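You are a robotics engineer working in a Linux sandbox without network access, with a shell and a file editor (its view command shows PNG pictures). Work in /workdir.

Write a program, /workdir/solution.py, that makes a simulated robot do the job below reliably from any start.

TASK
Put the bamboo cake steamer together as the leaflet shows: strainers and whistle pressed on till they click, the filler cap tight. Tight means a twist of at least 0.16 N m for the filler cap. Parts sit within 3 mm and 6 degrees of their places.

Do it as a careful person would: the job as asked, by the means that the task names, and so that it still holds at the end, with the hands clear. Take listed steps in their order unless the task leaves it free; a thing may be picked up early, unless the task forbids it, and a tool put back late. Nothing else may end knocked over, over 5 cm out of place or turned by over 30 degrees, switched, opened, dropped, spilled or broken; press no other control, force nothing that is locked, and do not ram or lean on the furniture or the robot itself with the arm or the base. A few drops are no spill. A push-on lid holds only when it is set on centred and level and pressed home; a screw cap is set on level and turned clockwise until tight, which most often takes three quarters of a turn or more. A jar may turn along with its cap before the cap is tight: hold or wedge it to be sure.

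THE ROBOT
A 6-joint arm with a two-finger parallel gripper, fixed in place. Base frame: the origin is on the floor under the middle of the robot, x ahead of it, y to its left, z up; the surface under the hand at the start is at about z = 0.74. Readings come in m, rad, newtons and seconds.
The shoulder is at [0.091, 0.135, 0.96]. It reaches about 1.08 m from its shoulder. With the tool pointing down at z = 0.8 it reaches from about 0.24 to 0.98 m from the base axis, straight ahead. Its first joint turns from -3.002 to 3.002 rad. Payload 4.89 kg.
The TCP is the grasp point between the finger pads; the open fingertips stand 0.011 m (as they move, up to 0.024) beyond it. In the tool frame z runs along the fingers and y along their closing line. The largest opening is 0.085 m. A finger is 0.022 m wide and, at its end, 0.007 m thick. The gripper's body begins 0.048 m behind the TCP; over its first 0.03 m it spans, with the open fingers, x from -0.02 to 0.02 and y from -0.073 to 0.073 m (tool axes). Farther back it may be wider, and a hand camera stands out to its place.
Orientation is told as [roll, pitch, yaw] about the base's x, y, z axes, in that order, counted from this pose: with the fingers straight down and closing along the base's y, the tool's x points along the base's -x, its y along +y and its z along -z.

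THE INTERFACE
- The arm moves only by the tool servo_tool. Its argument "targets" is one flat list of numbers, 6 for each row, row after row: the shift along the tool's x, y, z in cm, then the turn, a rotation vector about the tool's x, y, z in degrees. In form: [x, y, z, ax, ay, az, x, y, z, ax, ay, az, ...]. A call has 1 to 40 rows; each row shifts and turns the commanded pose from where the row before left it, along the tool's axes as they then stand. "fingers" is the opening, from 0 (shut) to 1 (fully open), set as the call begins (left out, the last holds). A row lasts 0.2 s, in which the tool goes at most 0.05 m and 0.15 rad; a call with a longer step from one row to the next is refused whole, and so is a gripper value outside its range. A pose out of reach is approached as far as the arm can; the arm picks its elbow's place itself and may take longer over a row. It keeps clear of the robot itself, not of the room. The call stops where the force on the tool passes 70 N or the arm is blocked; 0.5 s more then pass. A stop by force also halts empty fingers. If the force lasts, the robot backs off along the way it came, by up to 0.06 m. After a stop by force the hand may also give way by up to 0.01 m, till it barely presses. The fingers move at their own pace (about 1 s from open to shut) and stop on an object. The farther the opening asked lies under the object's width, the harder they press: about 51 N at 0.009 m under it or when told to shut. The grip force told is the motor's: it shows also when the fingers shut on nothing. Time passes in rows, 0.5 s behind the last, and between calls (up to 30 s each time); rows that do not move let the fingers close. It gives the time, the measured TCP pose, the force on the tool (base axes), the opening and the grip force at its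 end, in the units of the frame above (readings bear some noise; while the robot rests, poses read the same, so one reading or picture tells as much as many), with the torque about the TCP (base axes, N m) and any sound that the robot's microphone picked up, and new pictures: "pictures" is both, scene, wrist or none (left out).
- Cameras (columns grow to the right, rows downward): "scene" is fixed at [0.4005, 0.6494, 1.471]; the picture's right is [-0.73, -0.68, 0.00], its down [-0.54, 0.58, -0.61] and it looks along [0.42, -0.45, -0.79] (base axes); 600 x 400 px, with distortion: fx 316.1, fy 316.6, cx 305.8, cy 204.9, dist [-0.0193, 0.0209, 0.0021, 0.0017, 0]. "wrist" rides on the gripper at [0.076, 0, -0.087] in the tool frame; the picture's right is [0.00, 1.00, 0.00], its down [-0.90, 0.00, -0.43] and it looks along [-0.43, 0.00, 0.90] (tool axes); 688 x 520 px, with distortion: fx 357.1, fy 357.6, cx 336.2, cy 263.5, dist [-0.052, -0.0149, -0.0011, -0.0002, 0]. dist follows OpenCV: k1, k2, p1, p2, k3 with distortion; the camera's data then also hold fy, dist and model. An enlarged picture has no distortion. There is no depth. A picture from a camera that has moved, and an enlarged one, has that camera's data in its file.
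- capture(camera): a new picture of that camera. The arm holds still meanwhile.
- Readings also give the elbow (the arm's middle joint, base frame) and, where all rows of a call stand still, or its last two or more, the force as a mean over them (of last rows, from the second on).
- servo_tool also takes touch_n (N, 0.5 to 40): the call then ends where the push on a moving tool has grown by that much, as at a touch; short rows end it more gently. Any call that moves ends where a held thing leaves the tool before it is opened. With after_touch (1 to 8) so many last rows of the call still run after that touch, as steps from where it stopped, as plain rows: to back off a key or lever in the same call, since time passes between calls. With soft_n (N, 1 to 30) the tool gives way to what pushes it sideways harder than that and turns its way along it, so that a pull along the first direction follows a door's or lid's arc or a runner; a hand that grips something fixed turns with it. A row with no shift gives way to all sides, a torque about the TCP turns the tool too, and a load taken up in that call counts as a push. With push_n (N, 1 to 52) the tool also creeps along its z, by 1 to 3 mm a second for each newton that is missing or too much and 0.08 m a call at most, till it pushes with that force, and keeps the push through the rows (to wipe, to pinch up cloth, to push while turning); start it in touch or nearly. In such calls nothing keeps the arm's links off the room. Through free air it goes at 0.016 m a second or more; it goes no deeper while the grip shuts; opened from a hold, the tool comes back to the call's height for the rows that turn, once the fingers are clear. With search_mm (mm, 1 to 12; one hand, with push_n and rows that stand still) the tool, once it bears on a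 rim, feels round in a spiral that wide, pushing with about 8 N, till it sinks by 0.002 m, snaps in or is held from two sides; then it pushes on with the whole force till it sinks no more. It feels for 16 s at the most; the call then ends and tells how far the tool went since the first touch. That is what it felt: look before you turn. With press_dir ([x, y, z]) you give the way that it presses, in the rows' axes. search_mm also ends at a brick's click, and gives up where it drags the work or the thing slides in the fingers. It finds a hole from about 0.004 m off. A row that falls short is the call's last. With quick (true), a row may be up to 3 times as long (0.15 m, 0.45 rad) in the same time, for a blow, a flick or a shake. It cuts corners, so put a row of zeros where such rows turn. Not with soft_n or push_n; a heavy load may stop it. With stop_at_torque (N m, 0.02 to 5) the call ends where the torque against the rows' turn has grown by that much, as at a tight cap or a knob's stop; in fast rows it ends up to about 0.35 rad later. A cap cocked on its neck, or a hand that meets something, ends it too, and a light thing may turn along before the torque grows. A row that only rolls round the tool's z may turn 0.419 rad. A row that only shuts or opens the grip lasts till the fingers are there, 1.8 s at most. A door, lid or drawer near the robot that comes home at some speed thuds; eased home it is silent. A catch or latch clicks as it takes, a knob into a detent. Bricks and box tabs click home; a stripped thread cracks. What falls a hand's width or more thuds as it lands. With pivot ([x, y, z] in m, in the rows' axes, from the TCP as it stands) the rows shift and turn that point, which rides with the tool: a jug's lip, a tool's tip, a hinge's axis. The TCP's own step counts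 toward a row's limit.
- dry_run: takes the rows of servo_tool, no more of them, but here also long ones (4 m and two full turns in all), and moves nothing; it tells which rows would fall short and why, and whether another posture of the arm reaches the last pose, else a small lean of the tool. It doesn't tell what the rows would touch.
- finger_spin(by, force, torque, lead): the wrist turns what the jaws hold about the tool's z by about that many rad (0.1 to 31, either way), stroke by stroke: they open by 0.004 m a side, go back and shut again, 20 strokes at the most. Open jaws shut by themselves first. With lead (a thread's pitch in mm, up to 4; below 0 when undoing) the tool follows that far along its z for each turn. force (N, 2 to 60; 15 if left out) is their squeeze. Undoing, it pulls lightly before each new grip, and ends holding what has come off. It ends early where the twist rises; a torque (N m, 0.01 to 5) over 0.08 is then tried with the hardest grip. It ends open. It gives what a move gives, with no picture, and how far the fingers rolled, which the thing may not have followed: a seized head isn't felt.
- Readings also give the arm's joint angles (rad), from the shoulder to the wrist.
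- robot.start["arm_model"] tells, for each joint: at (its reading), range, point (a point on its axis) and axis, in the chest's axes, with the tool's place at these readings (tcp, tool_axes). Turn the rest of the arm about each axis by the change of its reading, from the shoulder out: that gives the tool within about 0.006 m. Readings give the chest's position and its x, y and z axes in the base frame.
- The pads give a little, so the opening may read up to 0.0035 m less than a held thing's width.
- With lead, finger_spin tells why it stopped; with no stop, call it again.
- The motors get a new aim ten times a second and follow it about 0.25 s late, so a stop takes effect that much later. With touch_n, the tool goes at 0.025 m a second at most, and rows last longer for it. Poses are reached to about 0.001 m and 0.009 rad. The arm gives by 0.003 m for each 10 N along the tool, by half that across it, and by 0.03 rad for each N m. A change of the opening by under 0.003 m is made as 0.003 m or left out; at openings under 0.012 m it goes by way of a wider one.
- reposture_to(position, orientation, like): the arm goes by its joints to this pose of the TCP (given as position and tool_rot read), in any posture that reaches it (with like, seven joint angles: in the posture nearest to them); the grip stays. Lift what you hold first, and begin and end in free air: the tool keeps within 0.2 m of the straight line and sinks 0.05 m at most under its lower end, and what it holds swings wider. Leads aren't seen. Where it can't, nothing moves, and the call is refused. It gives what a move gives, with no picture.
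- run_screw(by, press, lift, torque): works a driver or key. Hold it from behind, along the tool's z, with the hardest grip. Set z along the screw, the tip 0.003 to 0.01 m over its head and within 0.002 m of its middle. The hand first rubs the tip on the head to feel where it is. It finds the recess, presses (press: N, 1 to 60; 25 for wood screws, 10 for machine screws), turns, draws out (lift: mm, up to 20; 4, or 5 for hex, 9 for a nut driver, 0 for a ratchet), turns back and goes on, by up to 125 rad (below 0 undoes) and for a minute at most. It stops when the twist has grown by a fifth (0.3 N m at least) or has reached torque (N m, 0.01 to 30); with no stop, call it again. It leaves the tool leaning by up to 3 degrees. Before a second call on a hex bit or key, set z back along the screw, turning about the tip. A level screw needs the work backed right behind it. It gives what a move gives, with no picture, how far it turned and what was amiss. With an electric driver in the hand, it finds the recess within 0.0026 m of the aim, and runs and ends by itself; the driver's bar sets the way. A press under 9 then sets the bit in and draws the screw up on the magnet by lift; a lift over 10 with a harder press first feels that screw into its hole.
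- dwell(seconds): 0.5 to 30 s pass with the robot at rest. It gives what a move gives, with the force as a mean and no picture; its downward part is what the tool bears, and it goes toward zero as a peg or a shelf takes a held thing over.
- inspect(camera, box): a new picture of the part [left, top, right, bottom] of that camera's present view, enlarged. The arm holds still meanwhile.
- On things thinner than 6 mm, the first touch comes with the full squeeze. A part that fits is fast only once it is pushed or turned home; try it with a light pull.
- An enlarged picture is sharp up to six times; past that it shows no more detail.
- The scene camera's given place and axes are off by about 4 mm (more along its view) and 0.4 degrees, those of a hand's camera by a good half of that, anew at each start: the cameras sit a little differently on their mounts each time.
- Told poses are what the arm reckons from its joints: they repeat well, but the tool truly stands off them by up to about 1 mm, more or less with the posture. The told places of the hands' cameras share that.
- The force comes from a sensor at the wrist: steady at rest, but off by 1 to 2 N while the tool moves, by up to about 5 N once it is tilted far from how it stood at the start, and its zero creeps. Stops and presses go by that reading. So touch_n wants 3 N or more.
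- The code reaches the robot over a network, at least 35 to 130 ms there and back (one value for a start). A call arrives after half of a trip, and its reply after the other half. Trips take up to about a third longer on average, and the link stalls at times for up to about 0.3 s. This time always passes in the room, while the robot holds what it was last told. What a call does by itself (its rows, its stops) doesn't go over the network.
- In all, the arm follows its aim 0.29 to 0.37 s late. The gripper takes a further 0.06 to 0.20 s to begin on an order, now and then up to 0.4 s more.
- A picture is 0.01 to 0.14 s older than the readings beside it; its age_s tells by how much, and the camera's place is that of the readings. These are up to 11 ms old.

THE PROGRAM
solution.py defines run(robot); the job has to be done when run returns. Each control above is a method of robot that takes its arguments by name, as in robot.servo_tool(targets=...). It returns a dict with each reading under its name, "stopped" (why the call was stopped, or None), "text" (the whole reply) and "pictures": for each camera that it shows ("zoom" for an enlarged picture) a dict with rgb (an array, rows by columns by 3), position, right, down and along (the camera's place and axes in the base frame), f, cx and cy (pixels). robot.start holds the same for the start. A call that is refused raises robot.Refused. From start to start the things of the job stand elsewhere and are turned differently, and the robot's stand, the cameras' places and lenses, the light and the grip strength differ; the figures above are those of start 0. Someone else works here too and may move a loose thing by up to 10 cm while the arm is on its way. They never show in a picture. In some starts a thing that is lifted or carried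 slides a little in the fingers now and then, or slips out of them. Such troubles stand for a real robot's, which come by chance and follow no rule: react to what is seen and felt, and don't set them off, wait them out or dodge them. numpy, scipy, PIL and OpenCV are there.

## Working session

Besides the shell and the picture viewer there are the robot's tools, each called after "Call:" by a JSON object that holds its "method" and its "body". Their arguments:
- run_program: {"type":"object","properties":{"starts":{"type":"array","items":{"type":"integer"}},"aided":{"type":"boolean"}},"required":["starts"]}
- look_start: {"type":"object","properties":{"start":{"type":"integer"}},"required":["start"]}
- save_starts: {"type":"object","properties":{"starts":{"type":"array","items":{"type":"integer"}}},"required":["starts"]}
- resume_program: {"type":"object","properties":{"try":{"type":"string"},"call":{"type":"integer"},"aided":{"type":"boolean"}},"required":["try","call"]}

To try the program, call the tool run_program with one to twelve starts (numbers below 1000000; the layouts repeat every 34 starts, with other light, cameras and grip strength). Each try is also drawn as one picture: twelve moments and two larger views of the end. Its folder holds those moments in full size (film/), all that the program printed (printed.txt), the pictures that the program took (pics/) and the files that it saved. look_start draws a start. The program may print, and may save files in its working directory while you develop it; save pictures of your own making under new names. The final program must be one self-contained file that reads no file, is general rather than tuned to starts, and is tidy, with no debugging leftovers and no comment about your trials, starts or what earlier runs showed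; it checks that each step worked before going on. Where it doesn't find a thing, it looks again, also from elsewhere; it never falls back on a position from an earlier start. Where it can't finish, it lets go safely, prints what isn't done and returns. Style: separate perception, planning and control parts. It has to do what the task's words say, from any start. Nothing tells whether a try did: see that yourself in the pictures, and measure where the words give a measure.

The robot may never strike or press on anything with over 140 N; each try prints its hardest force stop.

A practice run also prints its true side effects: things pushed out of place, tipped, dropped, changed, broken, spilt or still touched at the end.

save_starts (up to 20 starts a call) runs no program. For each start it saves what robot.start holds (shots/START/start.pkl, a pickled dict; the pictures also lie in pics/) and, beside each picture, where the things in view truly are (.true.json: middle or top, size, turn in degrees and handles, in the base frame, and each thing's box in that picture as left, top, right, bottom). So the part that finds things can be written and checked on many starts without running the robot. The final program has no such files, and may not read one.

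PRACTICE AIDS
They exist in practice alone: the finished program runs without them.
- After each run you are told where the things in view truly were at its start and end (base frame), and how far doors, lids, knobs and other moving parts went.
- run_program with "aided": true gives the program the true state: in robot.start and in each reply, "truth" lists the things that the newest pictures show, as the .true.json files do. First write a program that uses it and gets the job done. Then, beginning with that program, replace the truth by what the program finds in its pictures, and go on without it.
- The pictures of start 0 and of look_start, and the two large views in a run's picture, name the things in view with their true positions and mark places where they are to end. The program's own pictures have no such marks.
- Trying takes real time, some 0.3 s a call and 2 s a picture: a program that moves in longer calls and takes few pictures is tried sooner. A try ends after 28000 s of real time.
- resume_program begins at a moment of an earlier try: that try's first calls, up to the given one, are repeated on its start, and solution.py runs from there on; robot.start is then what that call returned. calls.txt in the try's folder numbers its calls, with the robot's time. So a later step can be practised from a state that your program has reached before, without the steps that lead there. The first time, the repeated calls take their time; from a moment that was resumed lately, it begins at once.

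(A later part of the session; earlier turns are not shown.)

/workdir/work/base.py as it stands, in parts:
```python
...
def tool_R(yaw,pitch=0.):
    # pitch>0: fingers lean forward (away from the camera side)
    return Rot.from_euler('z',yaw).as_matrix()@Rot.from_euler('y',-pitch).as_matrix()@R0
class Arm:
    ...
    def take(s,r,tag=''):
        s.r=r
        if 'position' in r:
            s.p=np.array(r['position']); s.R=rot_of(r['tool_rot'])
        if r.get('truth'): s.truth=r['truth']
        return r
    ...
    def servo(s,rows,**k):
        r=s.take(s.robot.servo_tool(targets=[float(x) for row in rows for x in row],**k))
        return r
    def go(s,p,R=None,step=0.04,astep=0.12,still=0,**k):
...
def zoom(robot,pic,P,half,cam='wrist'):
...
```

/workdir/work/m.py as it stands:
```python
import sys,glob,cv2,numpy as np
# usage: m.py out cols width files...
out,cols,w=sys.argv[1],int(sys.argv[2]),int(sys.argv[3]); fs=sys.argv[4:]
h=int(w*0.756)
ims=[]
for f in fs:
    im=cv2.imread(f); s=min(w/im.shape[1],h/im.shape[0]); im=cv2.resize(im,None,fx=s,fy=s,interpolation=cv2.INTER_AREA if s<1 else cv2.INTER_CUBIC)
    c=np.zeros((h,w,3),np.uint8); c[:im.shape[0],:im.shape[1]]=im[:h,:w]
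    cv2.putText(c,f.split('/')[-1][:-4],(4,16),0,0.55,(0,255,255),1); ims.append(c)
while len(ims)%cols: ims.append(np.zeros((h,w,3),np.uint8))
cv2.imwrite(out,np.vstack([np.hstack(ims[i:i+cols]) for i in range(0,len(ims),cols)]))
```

View /workdir/work/a.png

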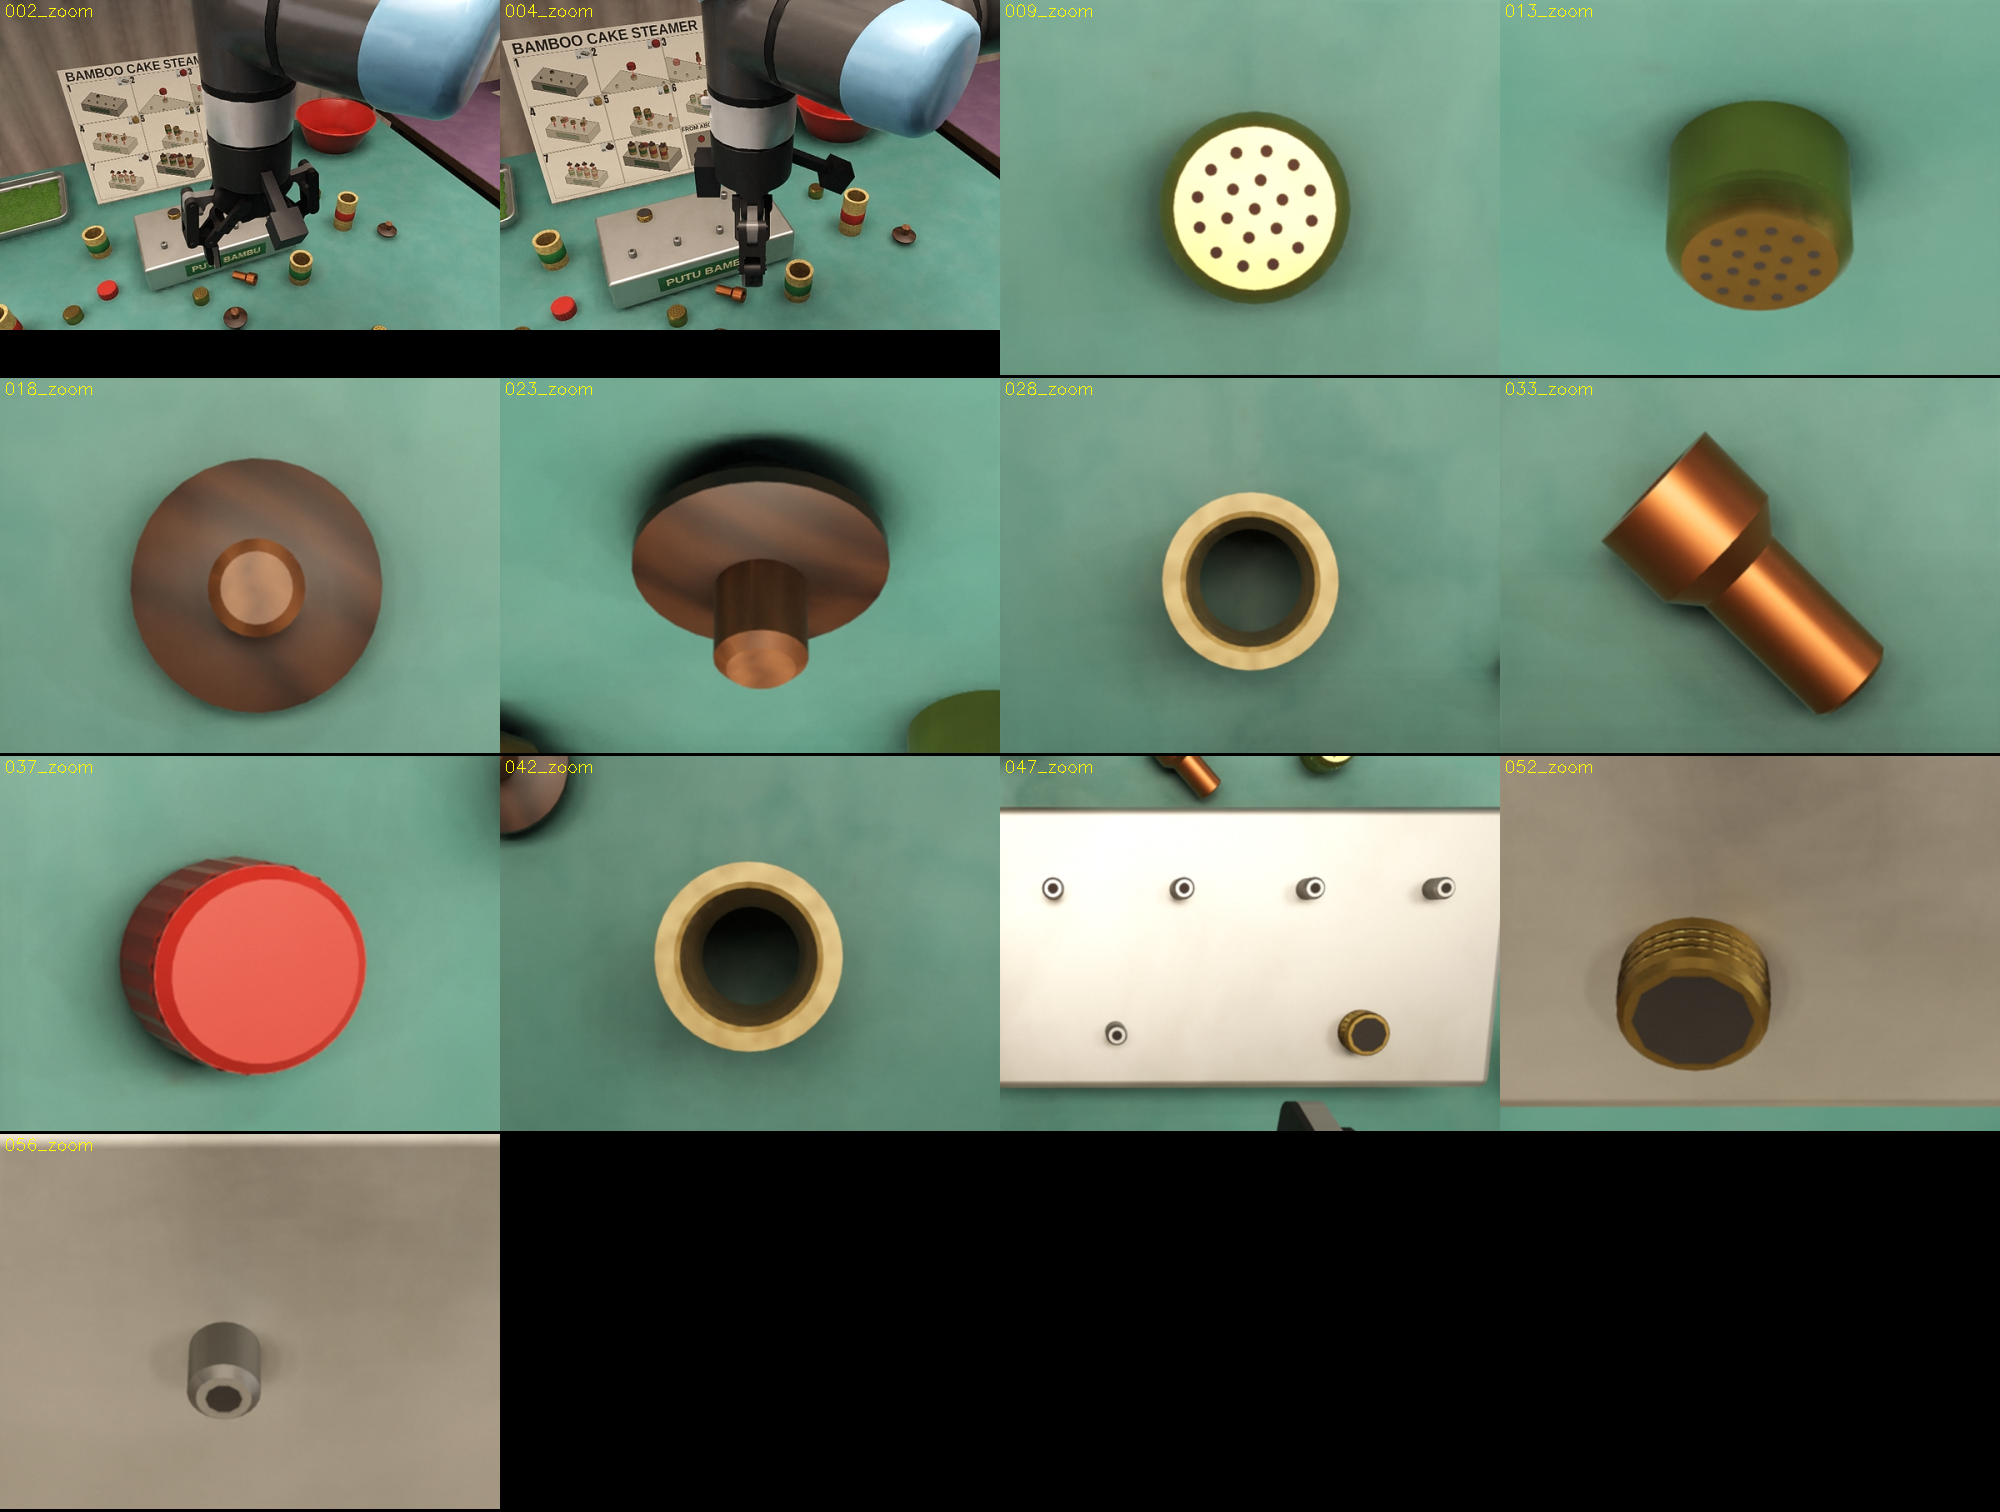

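```bash
cd /workdir; cat > work/lib.py <<'E'
import json,cv2,numpy as np,pickle
np.set_printoptions(precision=4,suppress=True,linewidth=160)
def load(path):
    d=json.load(open(path[:-4]+'.json')); d={k:(np.array(v,float) if isinstance(v,list) else v) for k,v in d.items()}
    d['rgb']=cv2.imread(path)[:,:,::-1].copy(); return d
def Rc(p): return np.array([p['right'],p['down'],p['along']])
def ray(p,u,v):
    K=np.array([[p['f'],0,p['cx']],[0,p.get('fy',p['f']),p['cy']],[0,0,1]])
    x=cv2.undistortPoints(np.array([[[u,v]]],float),K,p.get('dist',np.zeros(5)))[0,0]
    return Rc(p).T@np.array([x[0],x[1],1])
def onz(p,u,v,z):
    r=ray(p,u,v); return p['position']+r*(z-p['position'][2])/r[2]
def proj(p,P):
    K=np.array([[p['f'],0,p['cx']],[0,p.get('fy',p['f']),p['cy']],[0,0,1]])
    X=(np.atleast_2d(P)-p['position'])@Rc(p).T
    return cv2.projectPoints(X.reshape(-1,1,3),np.zeros(3),np.zeros(3),K,p.get('dist',np.zeros(5)))[0].reshape(-1,2)
def truth(i):
    T={}
    for c in ('scene','wrist'):
        for t in json.load(open(f'/workdir/shots/{i}/pics/000_{c}.true.json'))['things']:
            T[(t['name'],tuple(t['centre']))]=t
    return list(T.values())
def start(i): return pickle.load(open(f'/workdir/shots/{i}/start.pkl','rb'))
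E
cat > work/t.py <<'E'
from lib import *
p=load('/workdir/runs/004_start7/pics/047_zoom.png'); print({k:v for k,v in p.items() if k!='rgb'},p['rgb'].shape)
g=p['rgb'].mean(2)
n,l,st,c=cv2.connectedComponentsWithStats(cv2.erode((g<110).astype(np.uint8),np.ones((5,5))))
for i in range(1,n):
    if 10<st[i,4]<3000: print(st[i],c[i],onz(p,*c[i],0.818)-[0.763,0.39,0])
E
cd work; python3 t.py; cd ..; python3 work/m.py work/a.png 2 900 runs/004_start7/pics/00[24]_zoom.png runs/004_start7/pics/0{22,46}_wrist.png; cat runs/004_start7/pics/{013,023,052,056}_zoom.json
```

```text
{'position': array([0.7452, 0.2934, 1.1342]), 'right': array([-0.0032,  1.    ,  0.0045]), 'down': array([0.9887, 0.0025, 0.1502]), 'along': array([ 0.1502,  0.005 , -0.9887]), 'f': 808.2, 'cx': 97.8, 'cy': 340.8, 'age_s': 0.072} (516, 688, 3)
[  0   0  66  14 688] [31.8081  5.173 ] [-0.096 -0.12   0.818]
[268   0  34  39 187] [284.7914  17.4011] [-0.0921 -0.0256  0.818 ]
[ 404    0   76   35 1917] [437.9593  17.3031] [-0.0924  0.0317  0.818 ]
[ 3 72 72  1 72] [38.5 72. ] [-0.0721 -0.1177  0.818 ]
[583 171  20  25 251] [591.0677 184.3625] [-0.0312  0.0949  0.818 ]
[430 177   8   9  45] [433.6222 181.2889] [-0.0322  0.0341  0.818 ]
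[ 69 178   8   8  45] [ 72.2889 181.5556] [-0.0316 -0.105   0.818 ]
[250 178   8   8  45] [253.0889 181.4889] [-0.0319 -0.0355  0.818 ]
[610 178   8   8  46] [613.7391 181.3043] [-0.0324  0.1036  0.818 ]
[410 181  14  14 100] [415.4  188.18] [-0.0296  0.0272  0.818 ]
[236 184   8  11  21] [238.7143 188.5238] [-0.0292 -0.0409  0.818 ]
[ 485  362   45   43 1430] [507.1497 383.1874] [0.047  0.0687 0.818 ]
[467 365  21  43 331] [474.0846 385.4864] [0.0479 0.0555 0.818 ]
[ 654  379   34   98 1320] [678.4977 435.9659] [0.0686 0.1399 0.818 ]
[157 381   8   7  42] [160.619  384.0952] [ 0.0477 -0.0699  0.818 ]
[472 512  13   4  42] [477.5952 513.619 ] [0.1015 0.0609 0.818 ]
{"position": [0.2295, 0.2017, 0.9286], "right": [0.0013, 1.0, -0.0018], "down": [0.4995, 0.0009, 0.8663], "along": [0.8663, -0.002, -0.4995], "f": 2382.1, "cx": 345.5, "cy": 652.0, "age_s": 0.081}{"position": [0.3535, 0.4119, 0.9294], "right": [-0.0037, 1.0, 0.001], "down": [0.4991, 0.001, 0.8666], "along": [0.8665, 0.0037, -0.4991], "f": 2376.1, "cx": 354.9, "cy": 624.4, "age_s": 0.084}{"position": [0.6431, 0.47, 1.0012], "right": [-0.0063, 1.0, 0.0007], "down": [0.6624, 0.0036, 0.7492], "along": [0.7492, 0.0052, -0.6625], "f": 2108.4, "cx": 354.1, "cy": 583.5, "age_s": 0.075}{"position": [0.5636, 0.4307, 1.0015], "right": [0.0022, 1.0, -0.0072], "down": [0.6645, 0.0039, 0.7472], "along": [0.7472, -0.0064, -0.6646], "f": 2112.2, "cx": 336.0, "cy": 578.1, "age_s": 0.068}
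```

View /workdir/work/a.png

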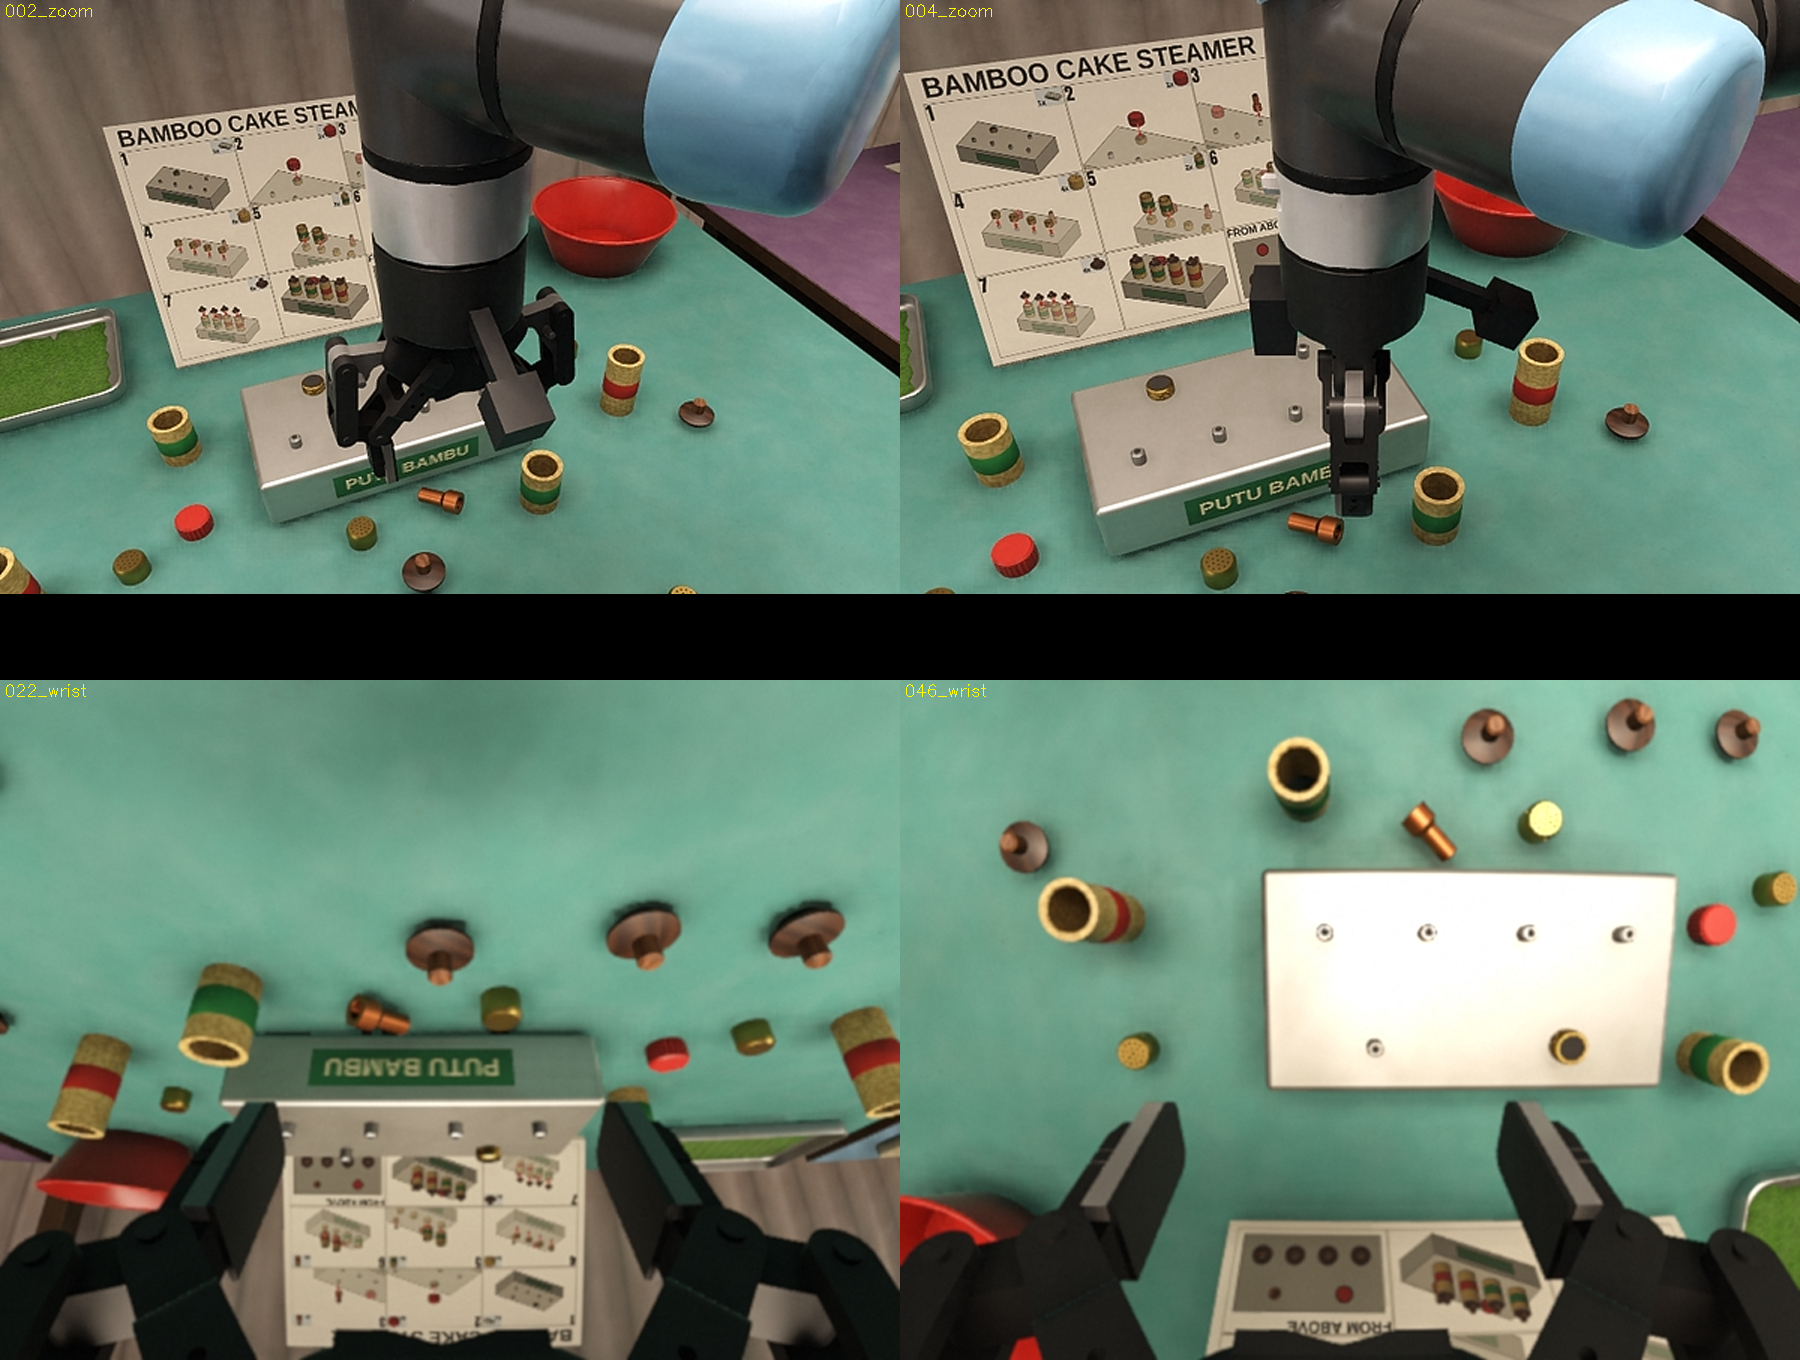

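```bash
cd /workdir; cat > work/t.py <<'E'
from lib import *
for i in range(34):
    T=truth(i); b=[t for t in T if t['name']=='putu boiler'][0]
    y=np.radians(b['yaw']); R=np.array([[np.cos(y),-np.sin(y)],[np.sin(y),np.cos(y)]])
    L=np.array([[-0.07,0.048],[0.07,0.048],[-0.105,-0.032],[-0.035,-0.032],[0.035,-0.032],[0.105,-0.032]])
    P=L@R.T+b['centre'][:2]
    r=np.hypot(P[:,0]-0.06,P[:,1])
    rr={}
    for t in T: rr.setdefault(t['name'][-8:],[]).append(round(float(np.hypot(t['centre'][0]-0.06,t['centre'][1])),2))
    s=start(i)
    print(i,np.round(r,3),{k:v for k,v in rr.items() if max(v)>0.9},s['arm_model']['point'][0], [ (t['centre'],t['size'],t['yaw'],t['tilt']) for t in T if 'leaf' in t['name']])
print(start(5)['arm_model']); print(start(24)['arm_model']);print(start(24)['text'])
for i in range(0,34,3): 
    s=start(i);p=s['pictures']['wrist']; print(p['f'],p['fy'],p['cx'],p['cy'],p['dist'],p['position']-s['position'],p['along'])
E
cd work; python3 t.py
```

```text
0 [0.625 0.489 0.65  0.58  0.51  0.44 ] {} [0.06, 0.0, 0.0] []
1 [0.894 0.82  0.853 0.809 0.768 0.732] {'boo tube': [1.05, 0.68, 0.6, 0.5], 'tube lid': [0.7, 0.97, 0.58, 0.77], 'strainer': [0.88, 0.59, 1.03, 0.68]} [0.06, 0.0, 0.0] []
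2 [0.72  0.83  0.642 0.698 0.757 0.817] {'boo tube': [0.87, 0.78, 0.93, 0.59], 'tube lid': [0.94, 0.76, 0.88, 0.45]} [0.06, 0.0, 0.0] []
3 [0.824 0.762 0.776 0.737 0.703 0.675] {'boo tube': [0.73, 0.5, 0.97, 0.63], 'ller cap': [0.95]} [0.06, 0.0, 0.0] []
4 [0.835 0.741 0.808 0.754 0.704 0.657] {'strainer': [0.91, 0.65, 0.9, 0.52]} [0.06, 0.0, 0.0] []
5 [0.773 0.746 0.708 0.686 0.672 0.664] {} [0.06, 0.0, 0.0] []
6 [0.812 0.751 0.764 0.725 0.692 0.664] {'tube lid': [0.91, 0.57, 0.8, 0.59], 'strainer': [0.58, 0.74, 0.94, 0.58]} [0.06, 0.0, 0.0] []
7 [0.881 0.816 0.834 0.794 0.759 0.729] {'boo tube': [0.99, 0.62, 0.98, 0.66], 'strainer': [0.92, 0.44, 0.74, 0.77]} [0.06, 0.0, 0.0] []
8 [0.864 0.823 0.805 0.777 0.754 0.738] {'strainer': [0.76, 0.76, 0.97, 0.8], 'ller cap': [0.92]} [0.06, 0.0, 0.0] []
9 [0.771 0.72  0.718 0.684 0.655 0.634] {'tube lid': [0.95, 0.8, 0.63, 0.49]} [0.06, 0.0, 0.0] []
10 [0.946 0.869 0.907 0.862 0.82  0.782] {'boo tube': [0.71, 0.64, 0.91, 0.95], 'strainer': [0.77, 0.77, 1.03, 0.89]} [0.06, 0.0, 0.0] []
11 [0.786 0.8   0.866 0.867 0.874 0.886] {'boo tube': [1.02, 0.61, 0.96, 0.85]} [0.06, 0.0, 0.0] []
12 [0.826 0.753 0.785 0.741 0.701 0.666] {'boo tube': [1.04, 0.55, 0.59, 0.44], 'strainer': [0.83, 0.5, 0.92, 0.41]} [0.06, 0.0, 0.0] []
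13 [0.768 0.831 0.831 0.855 0.884 0.918] {'boo tube': [1.01, 0.78, 1.0, 0.81]} [0.06, 0.0, 0.0] []
14 [0.827 0.744 0.793 0.744 0.699 0.657] {'boo tube': [1.01, 0.56, 0.58, 0.61], 'strainer': [0.6, 0.43, 0.99, 0.57], 'ller cap': [0.95]} [0.06, 0.0, 0.0] []
15 [0.891 0.839 0.837 0.803 0.775 0.752] {'ller cap': [0.97]} [0.06, 0.0, 0.0] []
16 [0.748 0.693 0.697 0.661 0.63  0.606] {'ller cap': [0.93]} [0.06, 0.0, 0.0] []
17 [0.833 0.783 0.779 0.746 0.718 0.696] {'boo tube': [0.92, 0.59, 0.82, 0.59], 'strainer': [0.96, 0.8, 0.71, 0.74], 'ller cap': [0.95]} [0.06, 0.0, 0.0] []
18 [0.85  0.765 0.817 0.767 0.721 0.679] {'boo tube': [0.9, 0.71, 0.92, 0.54], 'tube lid': [1.05, 0.61, 0.65, 0.62], 'ller cap': [1.0]} [0.06, 0.0, 0.0] []
19 [0.654 0.736 0.707 0.74  0.778 0.82 ] {'boo tube': [0.96, 0.42, 0.98, 0.8], 'tube lid': [0.55, 0.84, 0.92, 0.51], 'ller cap': [0.91]} [0.06, 0.0, 0.0] []
20 [0.748 0.689 0.7   0.661 0.629 0.602] {} [0.06, 0.0, 0.0] []
21 [0.756 0.766 0.678 0.676 0.682 0.694] {} [0.06, 0.0, 0.0] []
22 [0.798 0.739 0.749 0.711 0.679 0.652] {'boo tube': [0.82, 0.76, 1.02, 0.81], 'strainer': [0.99, 0.53, 0.87, 0.44]} [0.06, 0.0, 0.0] []
23 [0.843 0.815 0.779 0.757 0.741 0.732] {'boo tube': [0.98, 0.7, 0.87, 0.48], 'tube lid': [0.49, 0.56, 0.95, 0.59]} [0.06, 0.0, 0.0] []
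24 [0.903 0.84  0.856 0.817 0.782 0.753] {'tube lid': [0.76, 0.97, 0.75, 0.56], 'strainer': [1.01, 0.59, 1.03, 0.68]} [0.06, 0.0, 0.0] []
25 [0.797 0.725 0.756 0.712 0.672 0.638] {'boo tube': [1.01, 0.65, 0.78, 0.79], 'strainer': [0.93, 0.57, 0.84, 0.51], 'ller cap': [0.92]} [0.06, 0.0, 0.0] []
26 [0.669 0.725 0.583 0.607 0.638 0.675] {} [0.06, 0.0, 0.0] []
27 [0.677 0.764 0.728 0.763 0.803 0.847] {'boo tube': [0.5, 0.41, 0.93, 0.61], 'strainer': [0.96, 0.52, 0.74, 0.82]} [0.06, 0.0, 0.0] []
28 [0.788 0.735 0.736 0.701 0.671 0.648] {'boo tube': [0.91, 0.76, 0.69, 0.63], 'ller cap': [0.95]} [0.06, 0.0, 0.0] []
29 [0.858 0.771 0.826 0.776 0.729 0.686] {'boo tube': [0.96, 0.45, 0.72, 0.84]} [0.06, 0.0, 0.0] []
30 [0.796 0.74  0.746 0.709 0.678 0.653] {'boo tube': [0.89, 0.73, 0.91, 0.52], 'ller cap': [0.96]} [0.06, 0.0, 0.0] []
31 [0.721 0.712 0.65  0.637 0.631 0.634] {} [0.06, 0.0, 0.0] []
32 [0.859 0.775 0.825 0.776 0.73  0.689] {'boo tube': [1.02, 0.85, 0.83, 0.6], 'strainer': [0.95, 0.61, 0.77, 0.52], 'ller cap': [0.92], ' whistle': [0.91]} [0.06, 0.0, 0.0] []
33 [0.67  0.752 0.724 0.757 0.794 0.836] {'tube lid': [0.47, 0.65, 0.93, 0.51], 'strainer': [0.55, 0.67, 0.91, 0.44]} [0.06, 0.0, 0.0] []
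{'at': [-1.69053, 0.07365, 0.0, 1.65021, 1.72386, 1.57097, -1.6893], 'range': [[-2.96706, 2.96706], [-1.65806, 1.95477], [0.0, 0.0], [0.03491, 2.86234], [-1.15192, 4.76475], [-2.96706, 2.96706], [-3.05433, 3.05433]], 'point': [[0.06, 0.0, 0.0], [0.197, -0.0165, 0.0], [0.197, -0.0165, 0.0], [0.0632, -0.0319, 0.4238], [0.0169, -0.4166, 0.3641], [0.143, -0.4317, 0.3641], [0.1311, -0.531, 0.2641]], 'axis': [[0.0, 0.0, 1.0], [0.9928, -0.1194, 0.0], [0.0, 0.0, 0.0], [0.9928, -0.1194, 0.0], [-0.9928, 0.1194, 0.0], [0.1194, 0.9928, -0.0001], [-0.0002, 0.0, -1.0]], 'slides': [False, False, False, False, False, False, False], 'tcp': [0.131, -0.531, 0.122], 'tool_axes': [[-1.0, 0.0011, 0.0002], [0.0011, 1.0, 0.0], [-0.0002, 0.0, -1.0]]}
{'at': [-0.84998, 0.02531, 0.0, 1.62211, 1.64672, 1.57062, -0.84928], 'range': [[-2.96706, 2.96706], [-1.65806, 1.95477], [0.0, 0.0], [0.03491, 2.86234], [-1.15192, 4.76475], [-2.96706, 2.96706], [-3.05433, 3.05433]], 'point': [[0.06, 0.0, 0.0], [0.1637, 0.0911, 0.0], [0.1637, 0.0911, 0.0], [0.0723, -0.0034, 0.4249], [0.3303, -0.2971, 0.3949], [0.4257, -0.2132, 0.3949], [0.4917, -0.2883, 0.2948]], 'axis': [[0.0, 0.0, 1.0], [0.7512, 0.66, 0.0], [0.0, 0.0, 0.0], [0.7512, 0.66, 0.0], [-0.7512, -0.66, 0.0], [-0.66, 0.7512, 0.0007], [-0.0004, 0.0006, -1.0]], 'slides': [False, False, False, False, False, False, False], 'tcp': [0.4916, -0.2882, 0.1528], 'tool_axes': [[-1.0, 0.0006, 0.0004], [0.0006, 1.0, 0.0006], [-0.0004, 0.0006, -1.0]]}
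t: 0.0
position: [0.4919, -0.288, 1.1127]
tool_rot: [0.0, 0.0, 0.0]
contact_force: [0.0, 0.0, 0.0]
moment: [0.0, 0.0, 0.0]
finger_gap: 0.0851
gripper_force: 0.0
joint angles: [-0.85, 0.024, 0.0, 1.621, 1.646, 1.571, -0.85]
elbow: [0.072, -0.003, 1.3849]
chest position: [-0.0001, -0.0, 0.9601]
chest axes: [[1.0, 0.0004, 0.0], [-0.0004, 1.0, 0.0], [0.0, 0.0, 1.0]]
357.1 357.6 336.2 263.5 [-0.052  -0.0149 -0.0011 -0.0002  0.    ] [-0.0755  0.0006  0.0873] [ 0.4291  0.001  -0.9033]
357.1 357.6 336.2 263.5 [-0.052  -0.0149 -0.0011 -0.0002  0.    ] [-0.0763  0.0002  0.0873] [ 0.4298  0.0003 -0.9029]
357.1 357.6 336.2 263.5 [-0.052  -0.0149 -0.0011 -0.0002  0.    ] [-0.0761 -0.0002  0.0871] [ 0.4275 -0.0012 -0.904 ]
357.1 357.6 336.2 263.5 [-0.052  -0.0149 -0.0011 -0.0002  0.    ] [-0.0753  0.0003  0.0874] [ 0.4303 -0.0008 -0.9027]
357.1 357.6 336.2 263.5 [-0.052  -0.0149 -0.0011 -0.0002  0.    ] [-0.0756  0.0011  0.0874] [ 0.4308 -0.0016 -0.9024]
357.1 357.6 336.2 263.5 [-0.052  -0.0149 -0.0011 -0.0002  0.    ] [-0.0758 -0.0005  0.0875] [ 0.429  -0.     -0.9033]
357.1 357.6 336.2 263.5 [-0.052  -0.0149 -0.0011 -0.0002  0.    ] [-0.0751  0.0004  0.0873] [ 0.4301  0.0004 -0.9028]
357.1 357.6 336.2 263.5 [-0.052  -0.0149 -0.0011 -0.0002  0.    ] [-0.0752  0.0001  0.0872] [ 0.4306 -0.0016 -0.9025]
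357.1 357.6 336.2 263.5 [-0.052  -0.0149 -0.0011 -0.0002  0.    ] [-0.0754 -0.0004  0.0875] [ 0.43    0.0003 -0.9028]
357.1 357.6 336.2 263.5 [-0.052  -0.0149 -0.0011 -0.0002  0.    ] [-0.0761 -0.0002  0.0874] [ 0.4308  0.0004 -0.9025]
357.1 357.6 336.2 263.5 [-0.052  -0.0149 -0.0011 -0.0002  0.    ] [-0.075   0.      0.0872] [ 0.4307 -0.0009 -0.9025]
357.1 357.6 336.2 263.5 [-0.052  -0.0149 -0.0011 -0.0002  0.    ] [-0.0752 -0.0002  0.0873] [ 0.4309 -0.0012 -0.9024]
```

```bash
cd /workdir; cat > work/e2.py <<'E'
def run(robot):
    a=Arm(robot)
    T=robot.start['truth']
    def th(n): return [t for t in T if t['name']==n]
    def st(tag): print(tag,a.r['t'],a.p,np.array(a.r['tool_rot']),a.r['contact_force'],a.r['finger_gap'])
    a.go([0.5,0.4,0.95],tool_R(0)); st('go')
    for i in range(3): a.servo([[0]*6]); st('zero')
    for i in range(4): a.servo([[0.02,0,0,0,0,0]]); st('x.2mm')
    for i in range(4): a.servo([[-0.05,0,0,0,0,0]]); st('x-.5mm')
    for i in range(3): a.servo([[0,0.1,0,0,0,0]]); st('y1mm')
    for i in range(3): a.servo([[0,4,0,0,0,0]]); st('y4cm')
    for i in range(3): a.servo([[0,-4,0,0,0,0]]); st('y-4cm')
    a.take(robot.dwell(seconds=2)); st('dwell')
    for i in range(3): a.servo([[0,0,1,0,0,0]]); st('z1cm')
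    for i in range(3): a.servo([[0,0,-1,0,0,0]]); st('z-1cm')
    for i in range(3): a.servo([[0,0,0,0,0,0.1]]); st('rz.1')
    for i in range(3): a.servo([[0,0,0,0,0.1,0]]); st('ry.1')
    # hand from the side
    cam=robot.start['pictures']['scene']
    al=np.array(cam['along'])
    for yaw,pitch,f in ((-22+90,0,1),(-22,0,1),(-22,-0.7,1),(-22,-0.7,0.4),(-22,-0.7,0.0)):
        r=a.go([0.55,0.37,0.95],tool_R(np.radians(yaw),pitch),pictures='both',fingers=f,still=6)
        zoom(robot,r['pictures']['scene'],a.p-0.07*a.R[:,2],0.12,'scene')
    R=Rot.from_rotvec(np.array(cam['right'])*0.72).as_matrix()@tool_R(np.radians(68))
    r=a.go([0.55,0.37,0.95],R,pictures='both',fingers=0.4,still=6)
    zoom(robot,r['pictures']['scene'],a.p-0.07*a.R[:,2],0.12,'scene')
    R=Rot.from_rotvec(-np.array(cam['right'])*0.72).as_matrix()@tool_R(np.radians(68))
    r=a.go([0.55,0.37,0.95],R,pictures='both',fingers=0.4,still=6)
    zoom(robot,r['pictures']['scene'],a.p-0.07*a.R[:,2],0.12,'scene')
    r=a.go([0.55,0.37,0.95],tool_R(0,0.7),pictures='both',fingers=0.4,still=6)
    zoom(robot,r['pictures']['scene'],a.p-0.07*a.R[:,2],0.12,'scene')
E
cat work/base.py work/e2.py > solution.py
```

```text
(no output)
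```

Call:
{"method": "run_program", "body": {"starts": [7], "aided": true}}

```text
start 7: the program ran to its end; ended at 64 s after 50 calls; force stops 0; side effects: none; picture: runs/005_start7/film.png
truly, at the start (base frame, m): putu boiler middle [0.763, 0.39, 0.779], turned -90.0 degrees; short bamboo tube middle [0.83, 0.619, 0.768], turned -64.0 degrees; tube lid middle [0.554, 0.631, 0.755], turned -108.0 degrees; short bamboo tube middle [0.615, 0.267, 0.768], turned 8.0 degrees; tube lid middle [0.557, 0.531, 0.755], turned -164.0 degrees; tall bamboo tube middle [0.671, 0.766, 0.78], turned -178.0 degrees; tube lid middle [0.572, 0.412, 0.755], turned -122.0 degrees; tall bamboo tube middle [0.712, 0.112, 0.78], turned -99.0 degrees; tube lid middle [0.654, 0.036, 0.755], turned -146.0 degrees; brass strainer middle [0.683, 0.674, 0.75], turned -165.0 degrees; brass strainer middle [0.448, 0.201, 0.75], turned -12.0 degrees; brass strainer middle [0.637, 0.456, 0.75], turned -128.0 degrees; brass strainer middle [0.823, 0.124, 0.75], turned 15.0 degrees; filler cap middle [0.716, 0.613, 0.749], turned 129.0 degrees; steam whistle middle [0.648, 0.368, 0.751], turned 45.0 degrees
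truly, at the end (base frame, m): putu boiler middle [0.763, 0.39, 0.779], turned -90.0 degrees; short bamboo tube middle [0.83, 0.619, 0.768], turned -64.0 degrees; tube lid middle [0.554, 0.631, 0.755], turned -108.0 degrees; short bamboo tube middle [0.615, 0.267, 0.768], turned 8.0 degrees; tube lid middle [0.557, 0.531, 0.755], turned -164.0 degrees; tall bamboo tube middle [0.671, 0.766, 0.78], turned -178.0 degrees; tube lid middle [0.572, 0.412, 0.755], turned -122.0 degrees; tall bamboo tube middle [0.712, 0.112, 0.78], turned -99.0 degrees; tube lid middle [0.654, 0.036, 0.755], turned -146.0 degrees; brass strainer middle [0.683, 0.674, 0.75], turned -165.0 degrees; brass strainer middle [0.448, 0.201, 0.75], turned -12.0 degrees; brass strainer middle [0.637, 0.456, 0.75], turned -128.0 degrees; brass strainer middle [0.823, 0.124, 0.75], turned 15.0 degrees; filler cap middle [0.716, 0.613, 0.749], turned 129.0 degrees; steam whistle middle [0.648, 0.368, 0.751], turned 45.0 degrees
51
y1mm 14.3 [0.5014 0.4018 0.9496] [ 0.     0.    -0.002] [-0.2, -0.7, -0.5] 0.0851
y4cm 15.2 [0.5009 0.4425 0.9492] [-0.004  0.    -0.002] [0.3, -0.9, -0.4] 0.0851
y4cm 16.1 [0.5013 0.483  0.949 ] [-0.004  0.    -0.002] [0.1, 0.1, -0.5] 0.0851
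y4cm 17.1 [0.5012 0.5227 0.9499] [-0.002  0.    -0.002] [-0.1, -0.6, -0.5] 0.0851
y-4cm 18.0 [0.5013 0.4828 0.9495] [ 0.002  0.    -0.002] [-0.7, 0.3, -0.4] 0.0851
y-4cm 18.9 [0.5013 0.443  0.9498] [ 0.002  0.    -0.002] [0.1, 0.5, -0.8] 0.0851
y-4cm 19.8 [0.5014 0.4026 0.9495] [ 0.002  0.    -0.002] [-0.1, 0.1, -0.1] 0.0851
dwell 22.3 [0.5013 0.4027 0.9493] [ 0.     0.    -0.002] [0.1, 0.2, -0.3] 0.0851
z1cm 23.2 [0.5014 0.4028 0.9402] [ 0.     0.    -0.002] [0.3, 0.0, 0.3] 0.0851
z1cm 24.1 [0.5014 0.4025 0.9298] [ 0.     0.    -0.002] [-0.3, -0.1, 0.0] 0.0851
z1cm 25.0 [0.5018 0.4028 0.9195] [ 0.     0.    -0.002] [0.6, -0.4, -0.7] 0.0851
z-1cm 25.9 [0.5014 0.4024 0.9297] [ 0.     0.    -0.002] [-0.1, 0.0, -0.9] 0.0851
z-1cm 26.8 [0.5015 0.4027 0.9401] [ 0.     0.    -0.002] [0.4, -0.2, -0.7] 0.0851
z-1cm 27.7 [0.5013 0.4026 0.95  ] [ 0.     0.    -0.002] [0.5, -0.1, -1.1] 0.0851
rz.1 28.6 [0.5013 0.4026 0.9502] [ 0.     0.    -0.002] [0.5, 0.2, -1.2] 0.0851
rz.1 29.5 [0.5013 0.4026 0.9502] [ 0.     0.    -0.002] [0.5, 0.1, -0.9] 0.0851
rz.1 30.4 [0.5013 0.4026 0.9501] [ 0.     0.    -0.002] [0.3, 0.0, -1.3] 0.0851
ry.1 31.3 [0.5013 0.4026 0.9502] [ 0.     0.    -0.002] [0.4, -0.1, -1.1] 0.0851
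ry.1 32.2 [0.5013 0.4026 0.9501] [ 0.     0.    -0.002] [0.3, 0.1, -1.2] 0.0851
ry.1 33.1 [0.5013 0.4026 0.9502] [ 0.     0.    -0.002] [0.2, 0.1, -1.2] 0.0851
go [0.55 0.37 0.95] err mm [-0.1 -0.2 -0.3] deg [-0.1142  0.4795 -0.2774] F [-0.1, 0.1, -0.6] gap 0.0851 None
go [0.55 0.37 0.95] err mm [ 0.   0.  -0.3] deg [-0.0641 -0.1595  0.2276] F [-0.4, -0.2, -0.4] gap 0.0851 None
go [0.55 0.37 0.95] err mm [ 0.   0.2 -0.4] deg [ 0.0362 -0.2618 -0.112 ] F [-0.7, -2.4, -1.7] gap 0.0851 None
go [0.55 0.37 0.95] err mm [ 0.   0.2 -0.4] deg [ 0.2075  0.1633 -0.1126] F [-0.8, -2.0, -1.5] gap 0.0338 None
go [0.55 0.37 0.95] err mm [-0.3 -0.4  0.6] deg [ 0.2075  0.1633 -0.1126] F [-1.0, -2.0, -1.5] gap 0.0 None
go [0.55 0.37 0.95] err mm [ 0.1 -0.5  0.7] deg [-0.079  -0.2141  0.0563] F [0.8, 3.3, 3.0] gap 0.0338 None
go [0.55 0.37 0.95] err mm [-0.5 -0.3 -0.3] deg [-0.3052 -0.1252  0.1704] F [-0.7, -2.8, -1.7] gap 0.0338 None
go [0.55 0.37 0.95] err mm [-0.7 -0.2  0.1] deg [ 0.0884  0.3436 -0.0983] F [0.6, 2.8, 2.6] gap 0.0338 None
```

```bash
cd /workdir; head -16 runs/005_start7/printed.txt; python3 work/m.py work/a.png 3 620 runs/005_start7/pics/*_zoom.png; ls runs/005_start7/pics/*png
```

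```text
go [0.5  0.4  0.95] err mm [-0.1  0.1 -0.3] deg [-0.1146  0.0001 -0.1146] F [0.6, -0.2, 0.3] gap 0.0851 None
go 1.7 [0.4999 0.4001 0.9497] [-0.002  0.    -0.002] [0.6, -0.2, 0.3] 0.0851
zero 2.6 [0.5    0.3996 0.95  ] [ 0.     0.    -0.002] [0.9, -0.5, 0.2] 0.0851
zero 3.5 [0.5    0.3996 0.95  ] [ 0.     0.    -0.002] [0.7, -0.2, 0.4] 0.0851
zero 4.4 [0.5    0.3996 0.95  ] [ 0.     0.    -0.002] [0.6, -0.1, 0.4] 0.0851
x.2mm 5.3 [0.5    0.3996 0.95  ] [ 0.     0.    -0.002] [0.8, -0.1, 0.3] 0.0851
x.2mm 6.2 [0.5    0.3996 0.95  ] [ 0.     0.    -0.002] [0.6, -0.2, 0.2] 0.0851
x.2mm 7.1 [0.5    0.3996 0.95  ] [ 0.     0.    -0.002] [0.9, -0.4, 0.3] 0.0851
x.2mm 8.0 [0.4992 0.3997 0.9502] [ 0.     0.    -0.002] [0.5, 0.3, 0.5] 0.0851
x-.5mm 8.9 [0.4994 0.3996 0.9501] [ 0.     0.    -0.002] [0.7, -0.2, 0.4] 0.0851
x-.5mm 9.8 [0.5003 0.3994 0.9499] [ 0.     0.    -0.002] [0.2, -0.1, 0.3] 0.0851
x-.5mm 10.7 [0.5003 0.3994 0.95  ] [ 0.     0.    -0.002] [0.3, 0.0, 0.2] 0.0851
x-.5mm 11.6 [0.5017 0.4001 0.9498] [ 0.     0.    -0.002] [-0.1, 0.0, 0.0] 0.0851
y1mm 12.5 [0.5018 0.401  0.9498] [ 0.     0.    -0.002] [-0.3, -0.4, -0.2] 0.0851
y1mm 13.4 [0.5014 0.4017 0.9497] [ 0.     0.    -0.002] [0.2, -0.5, -0.7] 0.0851
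y1mm 14.3 [0.5014 0.4018 0.9496] [ 0.     0.    -0.002] [-0.2, -0.7, -0.5] 0.0851
runs/005_start7/pics/000_scene.png
runs/005_start7/pics/000_wrist.png
runs/005_start7/pics/041_scene.png
runs/005_start7/pics/041_wrist.png
runs/005_start7/pics/042_zoom.png
runs/005_start7/pics/043_scene.png
runs/005_start7/pics/043_wrist.png
runs/005_start7/pics/044_zoom.png
runs/005_start7/pics/045_scene.png
runs/005_start7/pics/045_wrist.png
runs/005_start7/pics/046_zoom.png
runs/005_start7/pics/047_scene.png
runs/005_start7/pics/047_wrist.png
runs/005_start7/pics/048_zoom.png
runs/005_start7/pics/049_scene.png
runs/005_start7/pics/049_wrist.png
runs/005_start7/pics/050_zoom.png
runs/005_start7/pics/051_scene.png
runs/005_start7/pics/051_wrist.png
runs/005_start7/pics/052_zoom.png
runs/005_start7/pics/053_scene.png
runs/005_start7/pics/053_wrist.png
runs/005_start7/pics/054_zoom.png
runs/005_start7/pics/055_scene.png
runs/005_start7/pics/055_wrist.png
runs/005_start7/pics/056_zoom.png
```

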